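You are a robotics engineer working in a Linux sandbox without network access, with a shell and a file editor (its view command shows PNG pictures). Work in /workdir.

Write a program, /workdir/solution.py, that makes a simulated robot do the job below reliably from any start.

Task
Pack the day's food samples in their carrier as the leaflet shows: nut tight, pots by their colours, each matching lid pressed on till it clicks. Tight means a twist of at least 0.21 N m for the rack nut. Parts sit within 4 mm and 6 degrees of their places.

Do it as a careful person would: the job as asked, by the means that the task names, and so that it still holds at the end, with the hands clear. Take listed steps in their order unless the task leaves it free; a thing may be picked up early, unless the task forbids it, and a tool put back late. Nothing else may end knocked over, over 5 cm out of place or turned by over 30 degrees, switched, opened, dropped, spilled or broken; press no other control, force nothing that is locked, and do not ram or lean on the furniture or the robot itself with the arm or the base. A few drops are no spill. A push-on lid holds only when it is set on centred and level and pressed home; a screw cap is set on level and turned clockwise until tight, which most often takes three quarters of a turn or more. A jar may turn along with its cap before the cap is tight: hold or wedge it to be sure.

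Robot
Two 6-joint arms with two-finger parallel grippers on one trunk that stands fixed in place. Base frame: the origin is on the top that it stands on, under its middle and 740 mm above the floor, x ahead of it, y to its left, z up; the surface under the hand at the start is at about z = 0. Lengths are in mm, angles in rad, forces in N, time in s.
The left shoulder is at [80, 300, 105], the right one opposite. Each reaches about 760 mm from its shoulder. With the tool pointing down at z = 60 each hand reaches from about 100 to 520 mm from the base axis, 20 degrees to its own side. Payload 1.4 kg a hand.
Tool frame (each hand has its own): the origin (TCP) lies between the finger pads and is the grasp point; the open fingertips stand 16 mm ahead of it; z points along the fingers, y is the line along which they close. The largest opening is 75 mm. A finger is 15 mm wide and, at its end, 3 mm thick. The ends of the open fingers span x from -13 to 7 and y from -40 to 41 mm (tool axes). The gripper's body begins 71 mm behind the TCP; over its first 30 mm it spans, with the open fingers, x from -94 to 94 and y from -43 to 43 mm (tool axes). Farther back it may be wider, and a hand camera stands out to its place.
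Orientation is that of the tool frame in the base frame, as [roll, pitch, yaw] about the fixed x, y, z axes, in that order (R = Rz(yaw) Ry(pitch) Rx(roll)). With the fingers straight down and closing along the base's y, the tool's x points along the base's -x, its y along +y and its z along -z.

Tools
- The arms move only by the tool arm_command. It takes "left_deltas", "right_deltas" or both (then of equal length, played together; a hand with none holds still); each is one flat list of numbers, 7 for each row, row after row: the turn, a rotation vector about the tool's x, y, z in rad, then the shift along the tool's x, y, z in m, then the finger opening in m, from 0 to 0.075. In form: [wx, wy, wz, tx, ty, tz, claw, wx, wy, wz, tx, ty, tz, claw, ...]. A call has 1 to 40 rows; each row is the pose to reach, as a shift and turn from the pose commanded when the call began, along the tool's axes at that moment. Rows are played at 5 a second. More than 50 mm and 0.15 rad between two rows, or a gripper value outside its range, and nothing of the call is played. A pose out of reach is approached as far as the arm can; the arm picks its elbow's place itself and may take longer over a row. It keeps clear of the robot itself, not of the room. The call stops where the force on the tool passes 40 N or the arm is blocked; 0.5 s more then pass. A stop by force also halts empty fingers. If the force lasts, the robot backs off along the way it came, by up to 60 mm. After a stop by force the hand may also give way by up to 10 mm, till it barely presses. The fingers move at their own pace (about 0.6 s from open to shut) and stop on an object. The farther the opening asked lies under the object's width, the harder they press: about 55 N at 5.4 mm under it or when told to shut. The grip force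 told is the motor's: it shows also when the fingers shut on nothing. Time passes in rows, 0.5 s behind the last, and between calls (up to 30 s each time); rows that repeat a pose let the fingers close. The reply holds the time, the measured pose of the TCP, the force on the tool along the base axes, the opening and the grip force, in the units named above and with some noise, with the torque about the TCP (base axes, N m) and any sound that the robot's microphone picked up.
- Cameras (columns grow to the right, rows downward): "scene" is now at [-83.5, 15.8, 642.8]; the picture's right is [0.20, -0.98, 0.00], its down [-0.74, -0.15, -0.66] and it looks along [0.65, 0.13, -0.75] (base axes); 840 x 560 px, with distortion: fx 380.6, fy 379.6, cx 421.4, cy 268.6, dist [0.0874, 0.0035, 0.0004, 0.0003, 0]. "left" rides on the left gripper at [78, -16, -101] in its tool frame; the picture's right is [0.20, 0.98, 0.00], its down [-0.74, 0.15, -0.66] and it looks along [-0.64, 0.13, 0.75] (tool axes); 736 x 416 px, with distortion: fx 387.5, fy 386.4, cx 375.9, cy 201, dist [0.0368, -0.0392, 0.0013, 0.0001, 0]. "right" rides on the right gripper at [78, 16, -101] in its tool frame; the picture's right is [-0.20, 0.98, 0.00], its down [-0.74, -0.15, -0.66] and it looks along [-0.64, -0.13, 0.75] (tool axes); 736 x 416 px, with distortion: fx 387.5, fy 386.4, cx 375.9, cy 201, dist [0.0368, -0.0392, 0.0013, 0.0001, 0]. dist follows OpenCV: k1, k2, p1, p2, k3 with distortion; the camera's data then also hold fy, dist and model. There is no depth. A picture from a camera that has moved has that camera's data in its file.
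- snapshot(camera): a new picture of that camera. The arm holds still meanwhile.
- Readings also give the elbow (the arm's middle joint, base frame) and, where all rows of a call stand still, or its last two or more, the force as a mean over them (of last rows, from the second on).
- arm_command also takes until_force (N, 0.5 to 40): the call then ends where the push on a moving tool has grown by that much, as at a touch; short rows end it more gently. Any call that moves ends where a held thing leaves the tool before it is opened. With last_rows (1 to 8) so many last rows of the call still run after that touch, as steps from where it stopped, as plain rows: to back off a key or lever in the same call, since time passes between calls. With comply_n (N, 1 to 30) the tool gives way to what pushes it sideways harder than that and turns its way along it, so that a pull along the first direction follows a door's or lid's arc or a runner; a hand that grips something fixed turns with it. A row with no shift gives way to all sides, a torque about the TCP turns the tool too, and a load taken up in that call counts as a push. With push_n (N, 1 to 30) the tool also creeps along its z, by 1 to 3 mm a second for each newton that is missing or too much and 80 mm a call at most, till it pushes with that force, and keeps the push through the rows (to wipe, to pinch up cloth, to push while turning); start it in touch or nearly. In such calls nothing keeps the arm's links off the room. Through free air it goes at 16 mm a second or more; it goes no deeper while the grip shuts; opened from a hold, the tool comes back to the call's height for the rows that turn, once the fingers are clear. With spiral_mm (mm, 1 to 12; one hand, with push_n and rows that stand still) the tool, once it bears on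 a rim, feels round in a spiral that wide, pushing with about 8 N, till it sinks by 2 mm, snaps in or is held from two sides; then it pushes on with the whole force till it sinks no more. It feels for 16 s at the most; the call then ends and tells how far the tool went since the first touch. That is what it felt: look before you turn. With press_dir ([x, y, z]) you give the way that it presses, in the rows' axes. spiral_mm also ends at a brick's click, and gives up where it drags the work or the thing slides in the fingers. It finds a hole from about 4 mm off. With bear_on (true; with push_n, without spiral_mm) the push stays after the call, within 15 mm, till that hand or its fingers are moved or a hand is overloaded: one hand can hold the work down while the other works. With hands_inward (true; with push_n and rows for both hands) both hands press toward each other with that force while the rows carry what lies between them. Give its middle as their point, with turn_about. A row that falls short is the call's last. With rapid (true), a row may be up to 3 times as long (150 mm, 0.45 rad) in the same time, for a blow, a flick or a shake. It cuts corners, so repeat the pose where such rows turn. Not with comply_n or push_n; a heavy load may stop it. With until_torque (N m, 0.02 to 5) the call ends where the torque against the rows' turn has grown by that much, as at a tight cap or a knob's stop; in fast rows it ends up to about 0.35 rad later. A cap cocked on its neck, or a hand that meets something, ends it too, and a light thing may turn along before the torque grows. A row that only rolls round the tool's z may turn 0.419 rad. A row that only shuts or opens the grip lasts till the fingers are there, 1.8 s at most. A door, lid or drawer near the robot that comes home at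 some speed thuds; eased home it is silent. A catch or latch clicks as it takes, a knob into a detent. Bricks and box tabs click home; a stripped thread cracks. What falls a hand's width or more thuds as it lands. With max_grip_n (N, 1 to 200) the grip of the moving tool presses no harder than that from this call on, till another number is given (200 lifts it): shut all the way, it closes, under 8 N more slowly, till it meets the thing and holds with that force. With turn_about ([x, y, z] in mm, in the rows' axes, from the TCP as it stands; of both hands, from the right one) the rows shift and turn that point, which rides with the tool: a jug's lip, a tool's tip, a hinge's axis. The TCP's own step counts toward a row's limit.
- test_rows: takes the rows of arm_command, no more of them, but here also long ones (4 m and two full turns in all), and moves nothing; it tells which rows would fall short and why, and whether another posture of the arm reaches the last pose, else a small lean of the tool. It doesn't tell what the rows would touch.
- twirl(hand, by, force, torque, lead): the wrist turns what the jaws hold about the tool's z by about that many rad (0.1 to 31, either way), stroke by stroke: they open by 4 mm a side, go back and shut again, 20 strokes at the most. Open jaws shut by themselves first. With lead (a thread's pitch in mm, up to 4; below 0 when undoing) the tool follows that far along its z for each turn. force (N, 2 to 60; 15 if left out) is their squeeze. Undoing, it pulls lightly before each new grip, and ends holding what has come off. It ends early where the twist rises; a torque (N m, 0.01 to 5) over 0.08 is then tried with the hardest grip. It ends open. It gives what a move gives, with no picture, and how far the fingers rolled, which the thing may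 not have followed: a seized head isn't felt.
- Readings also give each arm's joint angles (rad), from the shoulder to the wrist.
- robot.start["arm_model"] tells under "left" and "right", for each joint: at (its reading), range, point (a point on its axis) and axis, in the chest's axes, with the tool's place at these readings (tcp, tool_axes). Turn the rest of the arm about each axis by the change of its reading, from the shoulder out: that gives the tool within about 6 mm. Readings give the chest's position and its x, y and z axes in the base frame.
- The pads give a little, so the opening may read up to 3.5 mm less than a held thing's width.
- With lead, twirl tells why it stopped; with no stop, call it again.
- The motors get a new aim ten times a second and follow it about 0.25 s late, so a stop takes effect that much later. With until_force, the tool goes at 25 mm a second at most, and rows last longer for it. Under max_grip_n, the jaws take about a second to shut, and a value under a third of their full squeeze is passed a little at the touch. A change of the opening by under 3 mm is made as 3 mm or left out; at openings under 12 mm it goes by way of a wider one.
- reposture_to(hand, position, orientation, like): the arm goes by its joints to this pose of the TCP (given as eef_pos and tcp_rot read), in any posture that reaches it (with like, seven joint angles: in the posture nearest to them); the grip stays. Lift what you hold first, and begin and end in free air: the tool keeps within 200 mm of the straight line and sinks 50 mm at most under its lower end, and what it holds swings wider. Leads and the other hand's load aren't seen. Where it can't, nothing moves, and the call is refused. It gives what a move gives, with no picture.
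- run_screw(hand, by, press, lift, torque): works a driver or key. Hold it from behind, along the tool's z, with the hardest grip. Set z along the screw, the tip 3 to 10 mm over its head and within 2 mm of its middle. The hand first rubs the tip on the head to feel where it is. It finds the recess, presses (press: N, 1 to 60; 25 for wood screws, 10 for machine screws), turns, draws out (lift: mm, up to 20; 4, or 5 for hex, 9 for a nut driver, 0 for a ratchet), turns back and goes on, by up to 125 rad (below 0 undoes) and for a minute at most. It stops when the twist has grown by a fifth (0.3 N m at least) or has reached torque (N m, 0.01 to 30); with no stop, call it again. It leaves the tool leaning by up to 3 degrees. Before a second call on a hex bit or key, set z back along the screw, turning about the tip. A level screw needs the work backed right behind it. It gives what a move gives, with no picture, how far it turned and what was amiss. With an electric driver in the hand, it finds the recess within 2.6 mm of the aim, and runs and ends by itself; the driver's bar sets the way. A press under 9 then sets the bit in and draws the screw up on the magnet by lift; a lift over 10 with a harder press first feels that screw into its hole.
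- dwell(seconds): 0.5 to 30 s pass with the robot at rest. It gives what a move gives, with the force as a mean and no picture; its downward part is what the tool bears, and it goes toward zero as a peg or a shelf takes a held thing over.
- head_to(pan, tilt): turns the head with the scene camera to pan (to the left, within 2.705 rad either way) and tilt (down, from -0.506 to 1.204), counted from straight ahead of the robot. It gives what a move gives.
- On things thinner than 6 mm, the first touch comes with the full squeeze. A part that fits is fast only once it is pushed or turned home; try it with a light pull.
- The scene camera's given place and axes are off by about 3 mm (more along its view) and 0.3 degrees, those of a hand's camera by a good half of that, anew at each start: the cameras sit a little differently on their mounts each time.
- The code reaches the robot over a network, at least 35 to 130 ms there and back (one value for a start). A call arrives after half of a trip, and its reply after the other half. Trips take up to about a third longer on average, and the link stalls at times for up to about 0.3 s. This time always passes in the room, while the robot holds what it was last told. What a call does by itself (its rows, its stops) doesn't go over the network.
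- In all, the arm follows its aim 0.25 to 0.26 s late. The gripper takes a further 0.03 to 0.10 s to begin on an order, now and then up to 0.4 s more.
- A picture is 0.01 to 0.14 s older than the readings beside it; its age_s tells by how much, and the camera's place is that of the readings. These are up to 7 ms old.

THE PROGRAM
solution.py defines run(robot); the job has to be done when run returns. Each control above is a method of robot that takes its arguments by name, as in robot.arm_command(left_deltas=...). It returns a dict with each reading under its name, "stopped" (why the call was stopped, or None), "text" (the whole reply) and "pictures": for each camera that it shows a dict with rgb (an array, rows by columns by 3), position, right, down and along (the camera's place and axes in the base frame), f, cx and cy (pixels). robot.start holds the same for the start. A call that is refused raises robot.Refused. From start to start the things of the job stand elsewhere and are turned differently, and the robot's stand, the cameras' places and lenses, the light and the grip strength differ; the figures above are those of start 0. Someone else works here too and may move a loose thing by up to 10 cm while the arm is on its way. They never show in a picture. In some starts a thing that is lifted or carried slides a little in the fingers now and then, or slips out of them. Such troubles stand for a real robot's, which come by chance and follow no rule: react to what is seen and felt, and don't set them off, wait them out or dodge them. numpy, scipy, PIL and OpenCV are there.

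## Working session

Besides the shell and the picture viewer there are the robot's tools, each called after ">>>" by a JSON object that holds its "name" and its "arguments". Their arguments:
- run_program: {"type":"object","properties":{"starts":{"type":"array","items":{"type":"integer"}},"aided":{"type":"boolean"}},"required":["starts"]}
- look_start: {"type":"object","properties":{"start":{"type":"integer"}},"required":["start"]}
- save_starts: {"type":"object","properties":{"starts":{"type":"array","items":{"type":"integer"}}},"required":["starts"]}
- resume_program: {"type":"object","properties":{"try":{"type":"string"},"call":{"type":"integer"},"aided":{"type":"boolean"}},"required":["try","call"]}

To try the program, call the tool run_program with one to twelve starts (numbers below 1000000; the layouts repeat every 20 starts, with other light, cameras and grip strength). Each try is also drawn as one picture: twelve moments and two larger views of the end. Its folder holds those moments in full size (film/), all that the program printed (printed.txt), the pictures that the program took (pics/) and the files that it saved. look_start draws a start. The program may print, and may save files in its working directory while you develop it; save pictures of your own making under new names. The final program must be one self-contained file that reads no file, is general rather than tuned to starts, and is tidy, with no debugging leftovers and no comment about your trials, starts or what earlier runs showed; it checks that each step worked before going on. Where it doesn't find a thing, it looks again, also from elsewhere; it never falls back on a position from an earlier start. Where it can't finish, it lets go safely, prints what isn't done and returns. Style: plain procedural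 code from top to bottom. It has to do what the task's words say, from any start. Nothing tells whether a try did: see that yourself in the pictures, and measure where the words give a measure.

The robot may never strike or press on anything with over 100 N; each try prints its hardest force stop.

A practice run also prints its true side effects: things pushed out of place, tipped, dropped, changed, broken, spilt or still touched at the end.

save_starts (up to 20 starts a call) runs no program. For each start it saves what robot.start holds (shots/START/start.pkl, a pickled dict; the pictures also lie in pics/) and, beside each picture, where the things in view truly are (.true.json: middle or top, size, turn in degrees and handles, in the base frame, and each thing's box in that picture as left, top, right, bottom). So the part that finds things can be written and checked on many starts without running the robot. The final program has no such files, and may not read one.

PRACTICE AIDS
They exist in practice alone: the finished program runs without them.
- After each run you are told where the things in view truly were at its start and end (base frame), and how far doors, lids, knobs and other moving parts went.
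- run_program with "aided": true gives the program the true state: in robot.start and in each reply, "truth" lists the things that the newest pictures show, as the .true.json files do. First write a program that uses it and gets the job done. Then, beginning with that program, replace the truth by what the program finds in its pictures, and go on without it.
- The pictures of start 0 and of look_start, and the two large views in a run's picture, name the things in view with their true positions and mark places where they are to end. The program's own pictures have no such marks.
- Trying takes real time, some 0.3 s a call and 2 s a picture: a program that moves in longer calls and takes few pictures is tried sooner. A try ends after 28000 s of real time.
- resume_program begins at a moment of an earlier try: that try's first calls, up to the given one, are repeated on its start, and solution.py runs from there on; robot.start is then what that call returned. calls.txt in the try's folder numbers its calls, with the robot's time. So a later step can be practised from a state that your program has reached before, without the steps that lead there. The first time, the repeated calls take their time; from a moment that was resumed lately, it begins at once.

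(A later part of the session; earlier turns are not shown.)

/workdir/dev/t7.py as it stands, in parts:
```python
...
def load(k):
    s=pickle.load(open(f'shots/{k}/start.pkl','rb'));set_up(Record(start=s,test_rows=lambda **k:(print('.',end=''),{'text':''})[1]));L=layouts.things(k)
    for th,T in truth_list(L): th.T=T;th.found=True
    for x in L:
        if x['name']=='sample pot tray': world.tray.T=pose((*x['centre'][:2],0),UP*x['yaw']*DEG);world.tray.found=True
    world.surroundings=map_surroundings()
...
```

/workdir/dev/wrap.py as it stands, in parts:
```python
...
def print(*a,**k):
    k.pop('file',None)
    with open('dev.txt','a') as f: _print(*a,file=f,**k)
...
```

```bash
cd /workdir && cat src/d_vision.py
```

```text
# ----------------------------------------------------------------------------------------- seeing

# How much of its outline and hues a thing has to show to count as found at a new place.
CLEAR_MERIT = {'tray': .85, 'carrier': .6, 'pack': .6, 'rack': .6, 'nut': .6, 'pot': .52, 'lid': .72}


def bodies(skip=()):
    """All that is known to take up room, as pairs of a pose and the solids in its frame."""
    return [(where(thing), SOLIDS[thing.kind]) for thing in world.things
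            if thing.found and not any(thing is other for other in skip)]


def arm_bodies(arm):
    links = where(arm.parent) @ chain(arm, arm.q + error_terms(arm, arm.q, arm.play) @ arm.errors)
    fingers = [links[6] @ np.diag([1, side, 1, 1]) @ pose((0, arm.width / 2, 0)) for side in (-1, 1)]
    return ([(T, FINGER_SOLIDS) for T in fingers] + [(links[6], HAND_SOLIDS)]
            + [(T, [part]) for T, part in zip(links[1:4], arm.solids)])


def hidden(points, eye, blockers, margin):
    """Which points lie behind one of the bodies, as seen from eye."""
    behind = np.zeros(len(points), bool)
    for T, solids in blockers:
        local = np.c_[np.vstack([points, eye]), np.ones(len(points) + 1)] @ inv(T).T
        for part in solids:
            outside = local @ part.planes.T - margin
            here, there = outside[:-1], outside[-1]
            if there.max() > 0:
                fall = here - there
                crossing = here / np.where(np.abs(fall) < 1e-9, 1e-9, fall)
                enters = np.where(fall >= 0, crossing, 0).max(1)
                behind |= np.maximum(enters, 0) < np.where(fall < 0, crossing, 1).min(1)
    return behind


def develop(camera, picture):
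    """A picture made ready for matching."""
    image = cv2.GaussianBlur(np.float32(picture['rgb']), (0, 0), .7)
    soft = cv2.GaussianBlur(image, (0, 0), 1)
    chroma = soft @ np.exp(2j * np.pi * np.arange(3) / 3) / (soft.mean(2) + 8)
    slopes = np.stack([cv2.Sobel(image, -1, *order, scale=1 / 8) for order in ((1, 0), (0, 1))], -1)
    return Record(camera=camera, lens=picture, image=image, chroma=chroma, slopes=slopes, maps={},
                  arms=[body for arm in world.arms for body in arm_bodies(arm)])


def project(view, points):
    """Pixels of points given in the camera's frame; those behind the camera land far outside."""
    lens = view.lens
    depth = np.maximum(points[..., 2], 1)
    x, y = points[..., 0] / depth, points[..., 1] / depth
    k1, k2, p1, p2, k3 = lens.get('dist', np.zeros(5))
    r = np.minimum(x * x + y * y, 2.5)
    gain = 1 + r * (k1 + r * (k2 + r * k3))
    return np.stack([lens['cx'] + lens['f'] * (x * gain + 2 * p1 * x * y + p2 * (r + 2 * x * x)),
                     lens['cy'] + lens.get('fy', lens['f']) * (y * gain + p1 * (r + 2 * y * y) + 2 * p2 * x * y)], -1)


def project_edges(view, T, edges):
    """Pixels and outward normals of an outline, for one pose in the camera's frame or for many."""
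    pixels = project(view, apply(T, edges[:, :3]))
    along = unit(project(view, apply(T, edges[:, :3] + .3 * edges[:, 3:6])) - pixels)
    return pixels, np.stack([along[..., 1], -along[..., 0]], -1)


def pixel_slopes(view, T, points):
    """How the pixels of points move with a twist of their frame."""
    small = np.diag(spread(.1, .05))
    moved = project(view, apply(T @ nudge(small), points)) - project(view, apply(T, points))
    return np.moveaxis(moved, 0, -1) / np.diag(small)


def look_up(picture, pixels):
    column = np.clip(pixels[..., 0] + .5, 0, picture.shape[1] - 1).astype(int)
    return picture[np.clip(pixels[..., 1] + .5, 0, picture.shape[0] - 1).astype(int), column]


def in_sight(view, thing, T, points):
    """Which points of a thing at T in the camera's frame show in the picture."""
    eye = where(view.camera)
    local = apply(T, points)
    pixels = project(view, local)
    seen = (local[:, 2] > 20) & np.all((pixels > 4) & (pixels < np.subtract(view.image.shape[1::-1], 5)), 1)
    if thing.kind in SOLIDS:
        for blockers, margin in ((view.arms, 1.5), (bodies([thing]), 1), ([(eye @ T, SOLIDS[thing.kind])], -1.2)):
            seen[seen] = ~hidden(apply(eye, local[seen]), eye[:3, 3], blockers, margin)
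    return seen


def visible_outline(view, thing, T):
    """The edges of a thing that should show, and their share of all that face the camera."""
    edges = outline(thing, inv(T)[:3, 3])
    seen = in_sight(view, thing, T, edges[:, :3])
    return edges[seen], seen.mean()


def edge_map(view, step, blur):
    """Strength and direction of one kind of colour step in each pixel, as complex numbers, spread out."""
    if (step, blur) not in view.maps:
        if (step, 0) not in view.maps:
            slope = view.slopes[..., 0] + 1j * view.slopes[..., 1]
            if STEP_NAMES[step] == 'any':
                sharp = (slope ** 2).sum(2) / ((np.abs(slope) ** 2).sum(2) + 50)
            else:
                slope = -slope @ STEP_WEIGHTS[step]
                sharp = slope / np.sqrt(np.abs(slope) ** 2 + 25)
            sharp[[0, -1]] = sharp[:, [0, -1]] = 0
            view.maps[step, 0] = np.float32(np.dstack([sharp.real, sharp.imag]))
        view.maps[step, blur] = cv2.GaussianBlur(view.maps[step, 0], (0, 0), blur).view(np.complex64)[..., 0]
    return view.maps[step, blur]


def edge_scores(view, poses, edges, blur):
    """How well an outline lies on the picture's edges at each of many poses, to within about blur pixels."""
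    pixels, normals = project_edges(view, poses, edges)
    facing = normals[..., 0] - 1j * normals[..., 1]
    blur = 2 ** (round(2 * np.log2(np.clip(blur, .7, 16))) / 2)
    total = np.zeros(len(poses))
    for step in np.unique(edges[:, 9]).astype(int):
        some = edges[:, 9] == step
        power = 2 if STEP_NAMES[step] == 'any' else 1
        total += (look_up(edge_map(view, step, blur), pixels[:, some]) * facing[:, some] ** power).real.sum(1)
    return total / len(edges)


def hue_matches(view, T, points, hues):
    chroma = look_up(view.chroma, project(view, apply(T, points)))
    return (np.abs(chroma) > .13) & (np.abs(wrap(np.angle(chroma) - hues)) < np.where(hues == HUES['food'], .65, .4))


def nearest_edges(view, pixels, normals, steps, reach):
    """For each pixel, how far along its normal the best edge within reach lies, and whether there is one."""
    offsets = np.arange(-reach - 1, reach + 1.1, .5)
    along = normals[:, None, ::-1] * (1, -1)
    line_pixels = pixels[:, None] + offsets[:, None] * normals[:, None]
    profile = np.mean([cv2.remap(view.image, np.float32(line_pixels + side * along), None, cv2.INTER_LINEAR,
                                 borderMode=cv2.BORDER_REPLICATE) for side in (-1, 0, 1)], 0)
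    change = profile[:, :-2] - profile[:, 2:]
    weights = STEP_WEIGHTS[steps.astype(int)]
    strength = np.where(weights.any(1)[:, None], np.einsum('nsk,nk->ns', change, weights), norm(change, axis=2))
    before, here, after, offsets = strength[:, :-2], strength[:, 1:-1], strength[:, 2:], offsets[2:-2]
    merit = np.sqrt(np.maximum(here, 0)) * np.exp(-(offsets / reach) ** 2)
    merit *= (here >= before) & (here > after) & (here > 4)
    best = np.arange(len(pixels)), merit.argmax(1)
    shift = .25 * (before - after)[best] / np.minimum((before - 2 * here + after)[best], -1e-6)
    return offsets[best[1]] + np.clip(shift, -.5, .5), merit[best] > 0


def rough_scores(view, poses, edges, spots, blur):
    """How well a thing's outline and hues agree with the picture at each of many poses."""
    scores = blur * edge_scores(view, poses, edges[::len(edges) // 90 + 1], blur)
    return scores + .5 * hue_matches(view, poses, *spots).mean(1) if len(spots[1]) else scores


def pixel_scatter(view, T, points, cov):
    slopes = pixel_slopes(view, T, points)
    return np.sqrt(np.einsum('nak,kl,nal->', slopes, cov, slopes) / len(points) / 2)


def visible_patches(view, thing, T):
    points, hues = patches(thing, inv(T)[:3, 3])
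    seen = in_sight(view, thing, T, points)
    return points[seen], hues[seen]


def rough_twist(view, thing, T, edges, cov):
    """The twist within cov that lays an outline best on the picture, by ever narrower random draws."""
    scatter = pixel_scatter(view, T, edges[:, :3], cov)
    values, vectors = np.linalg.eigh(cov)
    root = vectors * np.sqrt(np.maximum(values, 0))
    best, size, spots = np.zeros((1, 6)), 1.2, visible_patches(view, thing, T)
    while size * scatter > 1.5:
        count = int(np.clip(8 * (size * scatter) ** 2, 300, 6000))
        draws = np.vstack([best, best[np.arange(count) % len(best)] + size * world.random.normal(size=(count, 6))])
        scores = rough_scores(view, T @ nudge(draws @ root.T), edges, spots, np.clip(size * scatter / 5, 1, 8))
        best = draws[np.argsort(-scores * np.exp(-np.sum(draws ** 2, 1) / 120))[:10]]
        size *= .4
    return root @ best[0]


def match(view, thing, T, cov):
    """Fit a thing's outline to a picture, near the pose T in the camera's frame; None if too little shows."""
    edges, share = visible_outline(view, thing, T)
    if len(edges) < 14:
        return None
    twist = rough_twist(view, thing, T, edges, cov)
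    for turn, reach in enumerate((4, 3, 3, 2, 2, 2)):
        at = T @ nudge(twist)
        if turn % 3 == 0:
            edges, share = visible_outline(view, thing, at)
        if len(edges) < 14:
            return None
        pixels, normals = project_edges(view, at, edges)
        misses, exists = nearest_edges(view, pixels, normals, edges[:, 9], reach)
        slopes = np.einsum('na,nak->nk', normals, pixel_slopes(view, at, edges[:, :3]))
        weights = exists / (1 + (misses / (.3 * reach)) ** 2) ** (1 if reach > 2 else 2)
        weights *= 4 * min(1, 16 / max(weights.sum(), 1))
        information, pull = (slopes.T * weights) @ slopes, (slopes.T * weights) @ misses
        twist = np.linalg.solve(np.eye(6) + cov @ information, cov @ (pull + information @ twist))
    points, hues = visible_patches(view, thing, at)
    right = hue_matches(view, at, points, hues)
    coloured = min([right[hues == hue].mean() for hue in set(hues) if np.sum(hues == hue) > 2] + [.5])
    merit = np.mean(exists & (np.abs(misses) < .9)) * (.5 + coloured)
    return Record(T=at, twist=twist, information=information, pull=pull, share=share, merit=merit)


def likely_poses(view, thing, middle, radius):
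    """The few upright poses in the room, within radius of a point, where a picture most suggests a thing."""
    eye = where(view.camera)
    pitch = 7 if thing.kind in SYMMETRY else 3
    places = np.mgrid[90:600:pitch, -500:500:pitch, 0:1].reshape(3, -1).T + UP * REST_HEIGHT[thing.kind]
    places = places[norm(places[:, :2] - middle[:2], axis=1) < radius]
    pixels = project(view, apply(inv(eye), places))
    places = places[np.all((pixels > 0) & (pixels < view.image.shape[1::-1]), 1)]
    if not len(places):
        return []
    sight = eye[:3, 3] - places
    if thing.kind in SYMMETRY:
        yaws = np.arange(0, SYMMETRY[thing.kind], (2 if thing.kind == 'tray' else 6) * DEG)[:, None]
        local_eye = np.array([1, 1, 5e3])
    else:
        yaws = [np.arctan2(sight[:, 1], sight[:, 0])]
        local_eye = np.array([np.median(norm(sight[:, :2], axis=1)), 0, sight[0, 2]])
    edges, spots = outline(thing, local_eye), patches(thing, local_eye)
    blur = max(1, .45 * pitch * view.lens['f'] / np.median(norm(sight, axis=1)))
    poses, scores = [], []
    for yaw in yaws:
        some = pose(places, yaw[:, None] * UP)
        if len(spots[1]):
            some = some[hue_matches(view, inv(eye) @ some, *spots).mean(1) > .3]
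        poses.append(some)
        scores.append(rough_scores(view, inv(eye) @ some, edges, spots, blur))
    poses = np.concatenate(poses)[np.argsort(-np.concatenate(scores))[:4000]]
    for other in world.things:
        beside = other.kind == thing.kind or other.parent is None and 'tray' not in (thing.kind, other.kind)
        if other.found and other is not thing and beside:
            apart = norm(poses[:, :2, 3] - where(other)[:2, 3], axis=1)
            poses = poses[apart > .75 * (HALF_WIDTH[thing.kind] + HALF_WIDTH[other.kind])]
    for place in thing.not_at:
        poses = poses[norm(poses[:, :2, 3] - place, axis=1) > 12]
    best = []
    while len(poses) and len(best) < 6:
        best.append(poses[0])
        poses = poses[norm(poses[:, :2, 3] - poses[0, :2, 3], axis=1) > 14]
    return best


def search(view, thing, middle=(0, 0), radius=1e3, lift=2.5):
    """Look for a thing whose place isn't known, within about lift of its usual height; take it in if it shows clearly."""
    attach(thing, None)
    sigmas, last, fits = spread((3, 3, 1 + lift), (1, 1, 3)), thing.T, []
    for T in likely_poses(view, thing, middle, radius):
        thing.T = T  # what stands on it goes along, and hides the right parts of it
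        fits.append(match(view, thing, inv(where(view.camera)) @ T, np.diag(sigmas ** 2)))
    thing.T = last
    fits = [fit for fit in fits if fit and fit.share > .45 and fit.merit > CLEAR_MERIT[thing.kind]
            and (thing.kind != 'pot' or band_shows(inv(fit.T)[:3, 3]))]
    if fits:
        fit = max(fits, key=lambda fit: fit.merit * fit.share ** .3)
        seen_at = where(view.camera) @ fit.T
        thing.found = True
        thing.T = pose((*seen_at[:2, 3], REST_HEIGHT[thing.kind]), UP * yaw_of(seen_at))
        world.cov[thing.columns] = world.cov[:, thing.columns] = 0
        loosen(thing, spread((20, 20, lift), (.6 * lift, .6 * lift, 10)))
        correct(thing, view.camera, fit.T, fit.information, fit.pull)
    return bool(fits)


def agrees(thing, fit):
    return fit is not None and fit.share > .2 and fit.merit > (.5 if thing.kind in ('pot', 'nut') else .6)


def leeway(thing):
    """The covariance of how far a thing may have got unseen: little in the carrier; in a hand it may also swing."""
    if stands_on(thing.parent, world.carrier):
        return np.diag(spread(1.5, 1.5) ** 2)
    swing = adjoint(inv(thing.T))[:, 4] * 8 * DEG * (thing.parent is not None)
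    return np.diag(spread((5, 5, 3), (3, 3, 4)) ** 2) + np.outer(swing, swing)


def follow(view, thing):
    """Correct the filter from how a thing shows near its known place: True, False if it isn't there, None if hidden."""
    T, H = relate(thing, view.camera)
    cov = H @ world.cov @ H.T
    edges, share = visible_outline(view, thing, T)
    if share < .25 or len(edges) < 14:
        return None
    if thing.kind not in ('carrier', 'fingers') and pixel_scatter(view, T, edges[:, :3], cov) > 20:
        return None
    fit = match(view, thing, T, cov + np.diag(spread(.4, .2) ** 2))
    if (not agrees(thing, fit) or fit.merit < .75) and thing.kind != 'fingers':
        wider = match(view, thing, T, cov + leeway(thing))
        if agrees(thing, wider) and (fit is None or wider.merit > fit.merit + .08):
            fit = wider
    if not agrees(thing, fit):
        return False
    if view.camera is world.scene and norm(fit.twist[:3]) < 6:
        return True  # the head's pictures repeat their errors, so they count only where something has changed
    surprise = fit.twist @ np.linalg.solve(np.eye(6) + fit.information @ cov, fit.information @ fit.twist)
    if surprise > 30 and thing.kind != 'fingers':
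        world.cov[thing.columns, thing.columns] += np.outer(fit.twist, fit.twist) + np.diag(spread(.3, .1) ** 2)
    correct(thing, view.camera, fit.T, fit.information, fit.pull)
    return True


def take_picture(camera):
    return develop(camera, world.robot.snapshot(camera=camera.name)['pictures'][camera.name])


def take_in(view):
    """Correct the filter from all known things in a picture; view.shows tells which were there."""
    hand = view.camera.parent
    if hand.kind == 'hand' and hand.held is None and hand.width > 70:
        follow(view, hand.fingers)
    view.shows = {}
    for thing in world.things:
        if thing.found:
            view.shows[thing.name] = follow(view, thing)
            view.arms = [body for arm in world.arms for body in arm_bodies(arm)]
    return view


def look(camera):
    return take_in(take_picture(camera))
```

```bash
cd /workdir && cat dev/wrap.py dev/common.py dev/x0.py dev/x11.py dev/mk.sh dev/p.sh dev/s.sh dev/j.sh dev/v.py dev/t7.py; nproc; free -g
```

```text
# ======================= DEV ONLY =======================
import pickle as _pk, time as _tm, traceback as _tb, os as _os
np.set_printoptions(precision=2, suppress=True, linewidth=220)
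_print=print
def print(*a,**k):
    k.pop('file',None)
    with open('dev.txt','a') as f: _print(*a,file=f,**k)
def _err(): print(_tb.format_exc());_print(_tb.format_exc()[-700:])
_FOOD={'lentil':'red','omelette':'blue','salad':'green','custard':'yellow'}
class _Proxy:
    def __init__(s, robot, n=0): s.r=robot; s.start=robot.start; s.Refused=robot.Refused; s.n=n; s.truth=robot.start.get('truth'); s.clock=0; s.log=[]
    def __getattr__(s, name):
        def call(**k):
            r=getattr(s.r,name)(**k); s.n+=1; s.clock=r.get('clock',s.clock)
            if r.get('truth'): s.truth=r['truth']
            s.log.append((s.n,name,k,{a:b for a,b in r.items() if a not in('pictures',)}))
            extra=[l for l in r['text'].split('\n') if l.strip() and not any(l.startswith(p) for p in('clock','left_','right_','chest','head pan','left joints allow','right joints allow','stops so far'))]
            if name not in('snapshot','test_rows') and (extra or r.get('stopped')): print('   [%d %s t=%.0f]'%(s.n,name,s.clock),r.get('stopped'),'|',' / '.join(extra)[:400])
            return r
        return call
def _state():
    return _pk.dumps({k:v for k,v in vars(world).items() if k!='robot'})
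def checkpoint(tag=''):
    open('state_%03d.pkl'%world.robot.n,'wb').write(_state()); print('== checkpoint',world.robot.n,tag,'t=%.0f'%world.robot.clock,'cpu %.0f'%_tm.process_time())
_follow,_look,_develop=follow,look,develop
_fits=[]
_match=match
def match(view,thing,T,cov):
    f=_match(view,thing,T,cov); _fits.append(f); return f
def follow(view,thing):
    _fits.clear(); T0=relate(thing,view.camera)[0]; r=_follow(view,thing)
    if r is not None:
        f=max([f for f in _fits if f] or [None],key=lambda f:f.merit if f else 0); d=twist_of(inv(T0)@relate(thing,view.camera)[0])
        view.note=getattr(view,'note',[])+['%s%s %.2f/%.1f %.1f,%.1f'%('' if r else '!!',''.join(w[0] if i<len(thing.name.split())-1 else w for i,w in enumerate(thing.name.split())),f.merit if f else 0,f.share if f else 0,norm(d[:3]),norm(d[3:5 if thing.kind in('pot','lid','nut') else 6])/DEG)]
    return r
def develop(camera,picture):
    _pk.dump((_state(),camera.name,{k:v for k,v in picture.items() if k!='rgb'}),open('look_%03d.pkl'%world.robot.n,'wb'))
    return _develop(camera,picture)
_take_in=take_in
def take_in(v):
    v=_take_in(v); print('  look %d %s:'%(world.robot.n,v.camera.name),' | '.join(getattr(v,'note',[]))); return v
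def truth_of(thing):
    best=None
    for t in world.robot.truth or []:
        n=t['name'];nm={'sample carrier':'carrier','pot rack':'rack','rack nut':'nut','cold pack':'cold pack'}.get(n)
        if n.endswith('sample pot'): nm=_FOOD[n.split()[0]]+' pot'
        if n.endswith('pot lid'): nm=n.split()[0]+' lid'
        if nm and thing.name.startswith(nm) and (best is None or norm(t['centre'][:2]-where(thing)[:2,3])<norm(best['centre'][:2]-where(thing)[:2,3])): best=t
    return best and {k:best[k] for k in('centre','yaw','tilt','foot_top_z')}
def resume_from(robot,path):
    vars(world).clear(); vars(world).update(_pk.load(open(path,'rb'))); vars(world).setdefault('failures',[]); world.robot=robot; robot.n=int(path[-7:-4])
def finish(robot):
    _pk.dump(robot.log,open('log.pkl','wb')); print('END calls',robot.n,'t',robot.clock,'cpu %.0f'%_tm.process_time())
_rehearse,_come_down,_lower_in,_move,_stow,_tighten,_survey,_set_down,_let_go,_find,_jiggle,_press,_run,_pick_up,_search=rehearse,come_down,lower_in,move,stow,tighten,survey,set_down,let_go,find,jiggle,press,run,pick_up,search
def rehearse(arm,aim,clear,last,tol,check):
    def chk():
        T=raised(aim(),last);a=where(arm)[:3,3]-T[:3,3];check();T=raised(aim(),last);d=bearing(arm,T[:3,3])[0]
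        R=np.array([spoke(d),spoke(d+np.pi/2),UP]);print('    rehearse at %.0f: track'%last,(R@a).round(1),'miss',(R@(where(arm)[:3,3]-T[:3,3])).round(1),'rot',(twist_of(where(arm)@inv(T))[3:]/DEG).round(1),'trim',(arm.trim*1e3).round())
    _rehearse(arm,aim,clear,last,tol,chk)
def show(p):
    a=p.arm;f=lambda T:'r%3.0f h%4.0f'%(bearing(a,T[:3,3])[1],wrap(heading_of(T)-bearing(a,T[:3,3])[0])/DEG)
    print('PLAN',p.thing.name,a.name,'open',p.opening,'lean %2.0f shift %2.0f z%2.0f'%(np.arcsin(p.grasp[2,0])/-DEG,p.grasp[0,3],p.grasp[2,3]),'pick',f(p.pick),'put',f(p.put),'cost %.1f tip %.0f top %.0f'%(p.cost,p.way.tip/DEG,p.way.poses[:,2,3].max()),'' if p.seat.parent is not None else 'RELAY')
def tline(th):
    t=truth_of(th);return '%s: true %s z%s yaw %s tilt %s'%(th.name,t['centre'][:2],t['foot_top_z'],t['yaw'],t['tilt']) if t else th.name+': no truth'
def tr(*ths):
    for th in ths: print('   ',tline(th),'est',(where(th)[:3,3]).round(1),'yaw %.1f'%(yaw_of(where(th))/DEG))
def ft(arm,r): print('   F',r[arm.name+'_force'],'M',r[arm.name+'_ft_torque'],'w',r[arm.name+'_width'],'ff',r[arm.name+'_finger_force'],'tcp',where(arm)[:3,3].round(1))
def move(p): checkpoint('plan');show(p);_move(p)
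def pick_up(p): _pick_up(p);print('  gripped',p.arm.width);checkpoint('gripped')
def lower_in(arm,T):
    left=_lower_in(arm,T);print('  lower_in left %.1f'%left,'off',(where(arm)[:3,3]-T[:3,3]).round(1));return left
def set_down(arm,seat,heading):
    ok=_set_down(arm,seat,heading)
    if not ok: print('STUCK',arm.held.name);tr(arm.held);checkpoint('stuck')
    return ok
def jiggle(arm,T,radius): print('JIGGLE',arm.held.name,radius);checkpoint('jiggle');_jiggle(arm,T,radius)
def press(arm,q,point,force):
    r=_press(arm,q,point,force);print('  press',force,r[arm.name+'_force'],((arm.q-q)*1e3).round());return r
def let_go(arm,parent):
    th=arm.held;seat=arm.plan.seat;_let_go(arm,parent);T=inv(seat.T)@relate(th,seat.parent)[0]
    print('  placed',T[:3,3].round(1),'tilt %.1f'%(tilt_of(T)/DEG),'SITS' if sits(th,seat) else 'NOT SEATED',tline(th))
def find(th): print('FIND',th.name);checkpoint('find');_find(th);tr(th)
def search(view,th,*a,**k):
    _fits.clear();r=_search(view,th,*a,**k);print('  look search',view.camera.name,th.name,r,sorted(['%.2f/%.1f'%(f.merit,f.share) for f in _fits if f])[::-1][:3]);return r
_drive=drive
def tighten():
    global drive
    checkpoint('tighten');a,l,h=plan_strokes();print('TIGHTEN',a.name,round(l/DEG),round(np.ptp(h)/DEG));tw=[]
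    def drive(arm,w):
        r=_drive(arm,w)
        if arm.opening==0: tw.append(r[arm.name+'_ft_torque'][2])
        return r
    try: _tighten()
    finally: drive=_drive;print('  twists',tw,'z %.1f'%world.nut.T[2,3],world.nut.tight);tr(world.nut,world.carrier)
def survey():
    _survey();checkpoint('surveyed')
    for th in world.things:
        t=truth_of(th)
        if not th.found or t and norm(where(th)[:2,3]-t['centre'][:2])>8: print('SURVEY',th.name,th.found,where(th)[:3,3],t)
def run(robot):
    robot=_Proxy(robot)
    try: _run(robot)
    except Exception: _err()
    finish(robot)
def resumed(robot,path,then=None):
    global set_up,survey
    set_up=lambda r:resume_from(r,path);survey=then or (lambda:None)
    robot=_Proxy(robot)
    try: _run(robot)
    except Exception: _err()
    finish(robot)
_slant_in=slant_in
def slant_in(arm,T):
    _slant_in(arm,T);r=world.robot.log[-1][3];print('  lower_in slanted: off',(inv(T@arm.held.T)@where(arm.held))[:3,3].round(1),'F',r[arm.name+'_force'])
_notice=keep_track
def keep_track(*a):
    m=_notice(*a)
    if m: print('NOTICED',[t.name for t in m])
    return m

def run(robot):
    n=int(open('/workdir/dev/n.txt').read())
    robot=_Proxy(robot);resume_from(robot,'/workdir/runs/022_start13/state_%03d.pkl'%n)
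    try:
        arm=world.left;p=arm.plan;T=tool_for(arm.held,place_of(p.seat),inv(arm.held.T),heading_of(p.put))
        for r in (2,4):
            jiggle(arm,T,r);left=lower_in(arm,T);look(arm.camera);tr(arm.held)
            if left<2.5: break
    except Exception: _err()
#!/bin/bash
cd /workdir && dev/build.sh && cat core.py dev/wrap.py dev/common.py $1 > solution.py && python3 -c "import solution"
#!/bin/bash
# short view of a run's printout:  p.sh NNN[_startK] [grep -v pattern] [width]
for f in /workdir/runs/$1/dev.txt; do echo "#### $(basename $(dirname $f))"
sed -e 's/np.float64//g' -e 's/\([0-9]\.[0-9][0-9]\)[0-9]*/\1/g' -e "s/'centre': //g; s/'foot_top_z': //g; s/  */ /g; s/\.0\([], ]\)/\1/g" $f | grep -v -E "${2:-^ look|^== |rehearse|^ press|gripped|lower_in}" | cut -c1-${3:-220}; done
#!/bin/bash
# only the unusual lines of a run
/workdir/dev/p.sh $1 '^ look|^== |rehearse|gripped|lower_in|^ press|heard: snap$| SITS |^PLAN.*[0-9] $|^ twists|^ nut:|^ carrier:|^TIGHTEN|^JIGGLE.* 2$' ${2:-150} | uniq -c | sed 's/^ *1 //' 
#!/bin/bash
for d in /workdir/runs/$1; do echo "$(basename $d): $(grep -E 'PLAN|JIGGLE|STUCK|lower_in l' $d/dev.txt | awk '/^PLAN/{printf " |%s%s",substr($2,1,1),substr($3,1,1)} /^JIGGLE/{printf "j"} /^STUCK/{printf "S"} /lower_in/{if($3>2.5) printf "(%d)",$3}' | cut -c1-200)"; done
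"""v.py RUN call call ... : replay the look of these calls offline and draw the outlines -> v/m.png"""
import sys,glob; sys.path.insert(0,'/workdir/dev'); sys.path.insert(0,'/workdir')
from t1 import *
from PIL import Image
def rundir(run): return glob.glob('/workdir/runs/%s*'%run)[0]
def load_look(run,n):
    d=rundir(run);looks=sorted(glob.glob(d+'/look_*.pkl'),key=lambda f:int(f.split('_')[-1][:-4]));pics=sorted(glob.glob(d+'/pics/*.png'),key=lambda f:int(f.split('/')[-1].split('_')[0]))
    f=pics[len(pics)-len(looks)+looks.index(d+'/look_%03d.pkl'%n)]
    st,cam,pic=pickle.load(open(d+'/look_%03d.pkl'%n,'rb'));assert cam in f,f
    vars(world).clear();vars(world).update(pickle.loads(st));pic['rgb']=np.array(Image.open(f).convert('RGB'))
    world.robot=Record(snapshot=lambda camera:{'pictures':{cam:pic}})
    return world.scene if cam=='scene' else getattr(world,cam).camera
def sheet(ims,cols=2,out='/workdir/v/m.png'):
    h=max(i.shape[0] for i in ims);w=max(i.shape[1] for i in ims);W=np.zeros((h*((len(ims)+cols-1)//cols),w*min(cols,len(ims)),3),np.uint8)
    for k,i in enumerate(ims): W[k//cols*h:k//cols*h+i.shape[0],k%cols*w:k%cols*w+i.shape[1]]=i
    cv2.imwrite(out,W[...,::-1])
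if __name__=='__main__':
    ims=[];crop=None;args=sys.argv[2:]
    if args[0].startswith('c'): crop=list(map(int,args[0][1:].split(',')));args=args[1:]
    for n in map(int,args):
        v=look(load_look(sys.argv[1],n));print(n,{k:x for k,x in v.shows.items() if x is not None});im=overlay(v,2)
        im=im[2*crop[1]:2*crop[3],2*crop[0]:2*crop[2]].copy() if crop else cv2.resize(im,None,fx=.5,fy=.5,interpolation=cv2.INTER_AREA)
        cv2.putText(im,str(n),(4,16),0,.5,(255,0,255),1);ims.append(im)
    sheet(ims,3 if crop else 2)
import sys; sys.path.insert(0,'dev')
from t1 import *
import layouts
def load(k):
    s=pickle.load(open(f'shots/{k}/start.pkl','rb'));set_up(Record(start=s,test_rows=lambda **k:(print('.',end=''),{'text':''})[1]));L=layouts.things(k)
    for th,T in truth_list(L): th.T=T;th.found=True
    for x in L:
        if x['name']=='sample pot tray': world.tray.T=pose((*x['centre'][:2],0),UP*x['yaw']*DEG);world.tray.found=True
    world.surroundings=map_surroundings()
def show(th,p,t0):
    if p is None: print('  ',th.name,'NO PLAN %.1f'%(time.time()-t0));return
    a=p.arm;f=lambda T:'r%3.0f h%4.0f'%(bearing(a,T[:3,3])[1],wrap(heading_of(T)-bearing(a,T[:3,3])[0])/DEG)
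    print('  ',th.name.ljust(12),a.name.ljust(5),'lean %2.0f shift %2.0f z%2.0f'%(np.arcsin(p.grasp[2,0])/-DEG,p.grasp[0,3],p.grasp[2,3]),'pick',f(p.pick),'put',f(p.put),'cost %.1f tip %.0f top %.0f  %.1fs'%(p.cost,p.way.tip/DEG,p.way.poses[:,2,3].max(),time.time()-t0))
def job(k,verbose=True):
    C=where(world.carrier)
    far=lambda a,s:-bearing(a,(C@s)[:3,3])[1]
    steps=[(p,s) for p,s in zip(world.packs[::-1],sorted([pose((0,y,10)) for y in(-40,40)],key=lambda s:far(world.left,s)))]+[(world.rack,pose((0,0,50))),(world.nut,pose((0,0,98.5)))]
    cs=sorted(CORNERS,key=lambda c:far(world.right,pose((CORNERS[c][0]*HOLE_X,CORNERS[c][1]*HOLE_Y,0))))
    steps+=[(world.pots[c],pose((CORNERS[c][0]*HOLE_X,CORNERS[c][1]*HOLE_Y,32))) for c in cs]+[(world.lids[c],pose((CORNERS[c][0]*HOLE_X,CORNERS[c][1]*HOLE_Y,92))) for c in cs]
    for th,seat in steps:
        if th.found:
            t0=time.time();p=choose_plan(th,seat_on(world.carrier,seat));show(th,p,t0)
        th.T=C@seat@pose((0,0,-7.5*(th.kind=='nut')));th.found=True
        if th.kind=='nut':
            for arm in world.arms:
                s=''
                for lean in (0,5,10,15,20):
                    c=C[:3,3]+UP*106;hs=np.arange(114,-115,-6)*DEG;ok=slack(arm,readings_for(arm,tool_pose(c,bearing(arm,c)[0]+hs,lean*DEG)))>.08
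                    s+=' %d:%d'%(lean,6*max(map(len,''.join('x' if o else ' ' for o in ok).split()),default=0))
                print('   strokes',arm.name,'r%.0f'%bearing(arm,c)[1],s)
if __name__=='__main__':
  for k in map(int,sys.argv[1:]):
    load(k);print(k);job(k)
2
               total        used        free      shared  buff/cache   available
Mem:               3           0           3           0           0           3
Swap:              0           0           0
```

```bash
cd /workdir && dev/p.sh 027_start39 '^ look|rehearse|^ press|gripped' 200 | head -70
```

```text
#### 027_start39
== checkpoint 41 surveyed t=136 cpu 37
== checkpoint 42 plan t=136 cpu 47
PLAN cold pack 2 left open 68 lean 10 shift 34 z26 pick r203 h -56 put r429 h 75 cost 3.5 tip 6 top 147 
 lower_in slanted: off [ 9.6 0.2 36.9] F [-1.5, 3.2, -0.2]
 lower_in left 30.1 off [-7.8 -2.7 30.1]
JIGGLE cold pack 2 2
== checkpoint 61 jiggle t=194 cpu 50
 lower_in left 9 off [-2.3 -0.1 9. ]
JIGGLE cold pack 2 2
== checkpoint 67 jiggle t=207 cpu 50
 lower_in left 7.7 off [ 0.4 -0.9 7.7]
JIGGLE cold pack 2 4
== checkpoint 69 jiggle t=212 cpu 50
 lower_in left 7.5 off [ 1. -0.4 7.5]
STUCK cold pack 2
 cold pack 2: true [270, -65] z[10, 66] yaw 20 tilt 13 est [272.8 -64.6 17. ] yaw -160.5
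== checkpoint 71 stuck t=218 cpu 50
the cold pack 2 has swung in the fingers
 lower_in left 0.7 off [-1.4 0.4 0.7]
 placed [ -55.5 -281.6 -5.7] tilt 0.2 NOT SEATED cold pack 2: true [224, 219] z[4, 26] yaw -90 tilt 0
== checkpoint 89 plan t=256 cpu 68
PLAN cold pack 2 left open 68 lean 0 shift 24 z25 pick r196 h -59 put r415 h -97 cost 2.7 tip 6 top 145 
 lower_in slanted: off [-2.2 0.6 26.7] F [-0.7, -0.1, -0.9]
 lower_in left 0 off [-1. 0.2 0. ]
 placed [ 1.5 -0.3 -0.6] tilt 0.2 SITS cold pack 2: true [268, -65] z[10, 32] yaw -160 tilt 0
== checkpoint 114 plan t=318 cpu 89
PLAN cold pack 1 left open 68 lean -10 shift 20 z26 pick r120 h -52 put r346 h 74 cost 10.6 tip 26 top 168 
 [120 arm_command t=355] None | left hand out of reach, approached as far as the arm can: row 16 (row 16: the arm would meet the robot's body; short by 5 mm and 0 rad)
the arm fell short
== checkpoint 122 plan t=357 cpu 108
PLAN cold pack 1 left open 68 lean 0 shift 18 z25 pick r119 h -53 put r346 h 75 cost 12.9 tip 18 top 172 
 [128 arm_command t=385] None | left hand out of reach, approached as far as the arm can: row 15 (row 15: the arm would meet the robot's body; short by 4 mm and 0 rad)
the arm fell short
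== checkpoint 130 plan t=387 cpu 124
PLAN cold pack 1 left open 68 lean -10 shift 20 z26 pick r120 h -52 put r346 h 74 cost 15.2 tip 26 top 168 
 [136 arm_command t=414] None | left hand out of reach, approached as far as the arm can: row 15 (row 15: the arm would meet the robot's body; short by 4 mm and 0 rad)
the arm fell short
== checkpoint 138 plan t=416 cpu 144
PLAN cold pack 1 left open 68 lean 10 shift 28 z26 pick r126 h -49 put r336 h -98 cost 17.3 tip 10 top 169 
 [144 arm_command t=446] None | left hand out of reach, approached as far as the arm can: row 14 (row 14: the arm would meet the robot's body; short by 3 mm and 0 rad)
the arm fell short
== checkpoint 146 plan t=448 cpu 166
PLAN cold pack 1 left open 68 lean -10 shift 20 z26 pick r125 h -54 put r346 h 74 cost 13 tip 18 top 156 
 [152 arm_command t=481] None | left hand out of reach, approached as far as the arm can: row 14 (row 14: the arm would meet the robot's body; short by 4 mm and 0 rad)
the arm fell short
== checkpoint 154 plan t=483 cpu 195
PLAN cold pack 1 left open 68 lean 10 shift 28 z26 pick r126 h -49 put r336 h -98 cost 20.9 tip 10 top 169 
 [160 arm_command t=523] None | left hand out of reach, approached as far as the arm can: row 14 (row 14: the arm would meet the robot's body; short by 5 mm and 0 rad)
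the arm fell short
== checkpoint 162 plan t=525 cpu 224
PLAN cold pack 1 left open 68 lean 10 shift 40 z26 pick r138 h -47 put r352 h 71 cost 16.2 tip 0 top 154 
 [168 arm_command t=564] None | left hand out of reach, approached as far as the arm can: row 16 (row 16: the arm would meet the robot's body; short by 5 mm and 0 rad)
the arm fell short
== checkpoint 170 plan t=567 cpu 255
PLAN cold pack 1 left open 68 lean -10 shift 20 z26 pick r125 h -54 put r346 h 74 cost 17.1 tip 18 top 154 
 [176 arm_command t=608] None | left hand out of reach, approached as far as the arm can: row 16 (row 16: the arm would meet the robot's body; short by 5 mm and 0 rad)
the arm fell short
== checkpoint 178 plan t=611 cpu 287
PLAN cold pack 1 left open 68 lean -10 shift 20 z26 pick r120 h -53 put r346 h 74 cost 25.4 tip 26 top 168 
 [184 arm_command t=651] None | left hand out of reach, approached as far as the arm can: row 15 (row 15: the arm would meet the robot's body; short by 4 mm and 0 rad)
the arm fell short
== checkpoint 186 plan t=653 cpu 320
PLAN cold pack 1 left open 68 lean 15 shift 46 z26 pick r138 h -44 put r354 h 70 cost 26 tip 0 top 161 
 [192 arm_command t=695] None | left hand out of reach, approached as far as the arm can: row 13 (row 13: the arm would meet the robot's body; short by 6 mm and 0 rad)
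the arm fell short
== checkpoint 194 plan t=698 cpu 352
PLAN cold pack 1 left open 68 lean 0 shift 18 z25 pick r124 h -55 put r346 h 74 cost 22.7 tip 10 top 154 
 [200 arm_command t=739] None | left hand out of reach, approached as far as the arm can: row 14 (row 14: the arm would meet the robot's body; short by 3 mm and 0 rad)
the arm fell short
```

```bash
cd /workdir && ls runs/027_start39 | grep -v look_ | head -50; ls shots; cat dev/layouts.py | head -30
```

```text
calls.txt
dev.txt
film
film.png
log.pkl
pics
printed.txt
solution.py
state_041.pkl
state_042.pkl
state_050.pkl
state_061.pkl
state_067.pkl
state_069.pkl
state_071.pkl
state_089.pkl
state_096.pkl
state_114.pkl
state_122.pkl
state_130.pkl
state_138.pkl
state_146.pkl
state_154.pkl
state_162.pkl
state_170.pkl
state_178.pkl
state_186.pkl
state_194.pkl
state_202.pkl
state_210.pkl
state_218.pkl
state_226.pkl
state_234.pkl
0
1
10
11
12
13
14
15
16
17
18
19
2
3
4
5
6
7
8
9
import json,glob,numpy as np
def things(k):
    out={};n=0
    for f in sorted(glob.glob(f'/workdir/shots/{k}/pics/*.true.json')):
        for x in json.load(open(f))['things']: out[x['name'],tuple(x['centre'])]=x
    return list(out.values())
if __name__=='__main__':
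  for k in range(20):
    t=things(k);tr={x['name']:x for x in t};m={}
    a=tr.get('sample pot tray')
    if a:
      c,s=np.cos(np.radians(a['yaw'])),np.sin(np.radians(a['yaw']));R=np.array([[c,s],[-s,c]])
      for x in t:
        kind='lid' if x['name'].endswith('lid') else 'pot' if x['name'].endswith('sample pot') else 'nut' if x['name']=='rack nut' else None
        if kind:
            d=np.abs(R@(np.array(x['centre'][:2])-a['centre'][:2]));m[kind]=min(m.get(kind,999),round((np.array(a['size'][:2])/2-d).min()))
    print(k,len([x for x in t if any(w in x['name'] for w in('pot','pack','rack','carrier')) and 'tray' not in x['name']]),a and (a['centre'][:2],a['yaw']),m,'|',tr['cold pack tray']['centre'][:2] if 'cold pack tray' in tr else None,'carrier',tr['sample carrier']['centre'][:2],tr['sample carrier']['yaw'],[ (x['name'],x['centre']) for x in t if not any(w in x['name'] for w in('pot','pack','rack','carrier'))])
```

View /workdir/runs/027_start39/film.png

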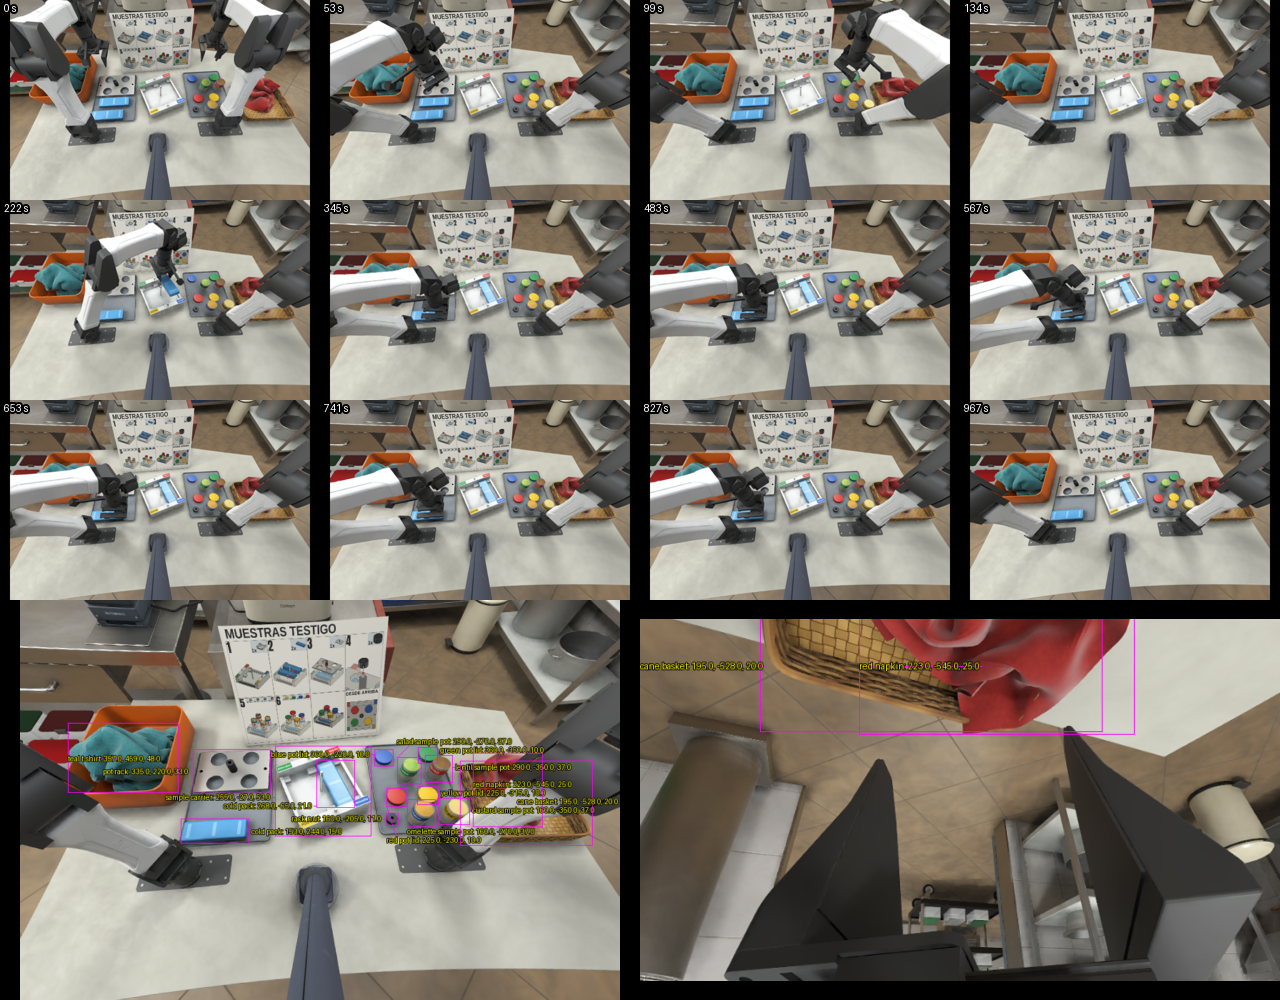

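```bash
cd /workdir && cat /tmp/q4.py /tmp/q6.py; cat dev/t1.py | head -40; python3 -c "
import numpy as np
g=np.load('/tmp/guard.npy');print(g.shape);print(g[:3])"
```

```text
import sys,glob,pickle,collections,re
sys.path.insert(0,'/workdir')
from core import *
from scipy.optimize import minimize,least_squares
np.set_printoptions(precision=1,suppress=True,linewidth=200)
X=np.load('/tmp/guard.npy');y=X[:,7]>0;L=pickle.load(open('/tmp/L.pkl','rb'))
side=np.where(X[:,0]>0,-1,1)
T=inv(L[:,0])@L[:,6]  # tool in the swing frame
Tw=L[:,6]
def pts(c,mirror=True):
    c=np.tile(c,(len(T),1)).astype(float)
    if mirror: c[:,1]*=side
    return np.einsum('nab,nb->na',T[:,:3,:3],c)+T[:,:3,3]
def cyl(p,R,Z,x=0):
    a,b=np.hypot(p[:,0]-x,p[:,1])-R,p[:,2]-Z
    return np.hypot(np.maximum(a,0),np.maximum(b,0))+np.minimum(np.maximum(a,b),0)
def seg(p,a,b):
    d=b-a;t=np.clip(np.sum((p-a)*d,-1)/np.sum(d*d,-1),0,1);return norm(p-a-t[...,None]*d,axis=-1)
def model(v,parts=False):
    cam=pts(v[0:3]);rc=v[3]
    ds=[cyl(cam,v[4],v[5],v[6])-rc]
    for s in(-1,1): ds.append(cyl(pts((v[7],s*v[8],v[9]),False),v[4],v[5],v[6])-v[10])
    for s in(-1,1): ds.append(cyl(pts((v[11],s*v[12],v[13]),False),v[4],v[5],v[6])-v[14])
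    ds.append(cyl(pts(v[15:18]),v[4],v[5],v[6])-v[18])
    ds=np.array(ds)
    return ds if parts else ds.min(0)
def loss(v,s): 
    d=model(v);return np.mean(np.log1p(np.exp(np.clip(np.where(y,d,-d)/s,-30,30)))**.8)
rng=np.random.default_rng(int(sys.argv[1]));best=None
for k in range(2):
    v=np.array([78,16,-101,25,50,120,0,-44,45,-80,25,0,25,0,10,-44,0,-150,35.])+rng.normal(size=19)*12
    for s in(8,4,2): v=minimize(loss,v,args=(s,),method='L-BFGS-B',options=dict(maxiter=120)).x
    d=model(v);print('%.3f'%np.mean((d<0)==y),v,np.bincount(model(v,True).argmin(0)[y],minlength=6),flush=True)
exec(open('/tmp/q4.py').read().split('def model')[0])
def model(v,parts=False):
    f=lambda p:np.sqrt((p[:,0]-20)**2+p[:,1]**2+np.maximum(p[:,2]-105,0)**2)
    ds=[f(pts(v[1:4])),f(pts(v[7:10]))]
    for s in(-1,1): ds.append(f(pts((v[4],s*v[5],v[6]),False)))
    if len(v)>10:
        for s in(-1,1): ds.append(f(pts((v[10],s*v[11],v[12]),False)))
    ds=np.array(ds)-v[0]
    return ds if parts else ds.min(0)
def loss(v,s): 
    d=model(v);return np.mean(np.log1p(np.exp(np.clip(np.where(y,d,-d)/s,-30,30)))**.8)
rng=np.random.default_rng(int(sys.argv[1]))
for k in range(2):
    v=np.array([60,73,16,-94,-9,43,-60,80,16,-115]+[-20,20,-20]*k)+rng.normal(size=10+3*k)*3
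    for s in(4,2): v=minimize(loss,v,args=(s,),method='L-BFGS-B',options=dict(maxiter=80)).x
    d=model(v);print('%.3f'%np.mean((d<0)==y),v,np.bincount(model(v,True).argmin(0)[y],minlength=6),flush=True)
    print([(t,int(np.sum((d>=t)&y)),int(np.sum((d<t)&~y))) for t in(-12,-8,-4,0,4,8,12,20)])
import sys; sys.path.insert(0,'.')
from core import *
import core,pickle,json,time
np.set_printoptions(precision=2,suppress=True,linewidth=200)
FOOD={'lentil':'red','omelette':'blue','salad':'green','custard':'yellow'}
def truth_list(things):
    out=[];k=0
    for t in things:
        n=t['name'];th=None
        if n=='sample carrier': th=world.carrier
        elif n=='cold pack': th=world.packs[k];k+=1
        elif n=='pot rack': th=world.rack
        elif n=='rack nut': th=world.nut
        elif n.endswith('sample pot'): th=world.pots[FOOD[n.split()[0]]]
        elif n.endswith('pot lid'): th=world.lids[n.split()[0]]
        if th: out.append((th,pose((*t['centre'][:2],t['foot_top_z'][0]),(0,0,t['yaw']*DEG))))
    return out
def overlay(view,s=2,arms=False):
    im=cv2.resize(view.lens['rgb'],None,fx=s,fy=s,interpolation=cv2.INTER_CUBIC)
    def dot(q,c,r=18): cv2.circle(im,tuple(int(round(v)) for v in np.clip((q+.5)*s-.5,-9999,9999)*16),r,c,-1,cv2.LINE_AA,4)
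    for th in world.things:
        if not th.found: continue
        T=relate(th,view.camera)[0];E,_=visible_outline(view,th,T)
        if len(E):
            u,n=project_edges(view,T,E);m,ex=nearest_edges(view,u,n,E[:,9],2)
            for q,ok in zip(u,ex&(abs(m)<.9)): dot(q,(0,255,0) if ok else (255,0,255))
    if arms:
        C=where(view.camera);g=np.mgrid[4:im.shape[1]//s:6,4:im.shape[0]//s:6].reshape(2,-1).T.astype(float);L=view.lens
        xy=cv2.undistortPoints(g[:,None],np.array([[L['f'],0,L['cx']],[0,L['fy'],L['cy']],[0,0,1]]),L['dist'])[:,0]
        for q in g[hidden(apply(C,np.c_[xy,np.ones(len(g))]*1500),C[:3,3],view.arms,2.5)]: dot(q,(255,0,0),14)
    return im
if __name__=='__main__':
  for k in map(int,sys.argv[1:]):
    s=pickle.load(open(f'shots/{k}/start.pkl','rb'));set_up(Record(start=s))
    if k==0: print(world.left.links,world.left.limits.T,world.left.q,world.right.limits.T,world.right.q,twist_of(inv(world.left.foot@chain(world.left,world.left.q)[6])@read_pose(s,'left')))
    for th,T in truth_list(json.load(open(f'shots/{k}/pics/000_scene.true.json'))['things']):
        th.T=T;th.found=True;loosen(th,spread((.5,.5,.3),(.2,.2,.5)))
    ims=[]
    for cam in (world.scene,world.left.camera,world.right.camera):
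        v=develop(cam,s['pictures'][cam.name])
(4316, 14)
[[ 1.00000000e+00  6.82662294e+01  1.84351439e+02  2.52690444e+01
  -6.85913129e+01  7.97562126e+00 -1.07899090e-01  0.00000000e+00
  -2.07210925e-01 -2.58067935e-01  2.19538097e+00  1.14054359e+00
   1.23836129e-01  1.09387962e+00]
 [ 1.00000000e+00  6.82662294e+01  1.13351431e+02  3.44773628e+01
  -7.75974823e+01 -9.26119957e+00 -1.07899090e-01  1.00000000e+00
  -5.98343823e-01 -4.09335164e-01  2.31180385e+00  1.34463665e+00
  -1.22678447e-01  8.57400633e-01]
 [ 1.00000000e+00  6.82662294e+01  1.62540114e+02  2.32265693e+01
  -3.87333843e+01  3.26994316e+01 -1.07899090e-01  0.00000000e+00
   1.57852687e-01 -6.84051364e-01  2.46842544e+00  9.96076643e-01
   4.52076268e-01  8.57860419e-01]]
```

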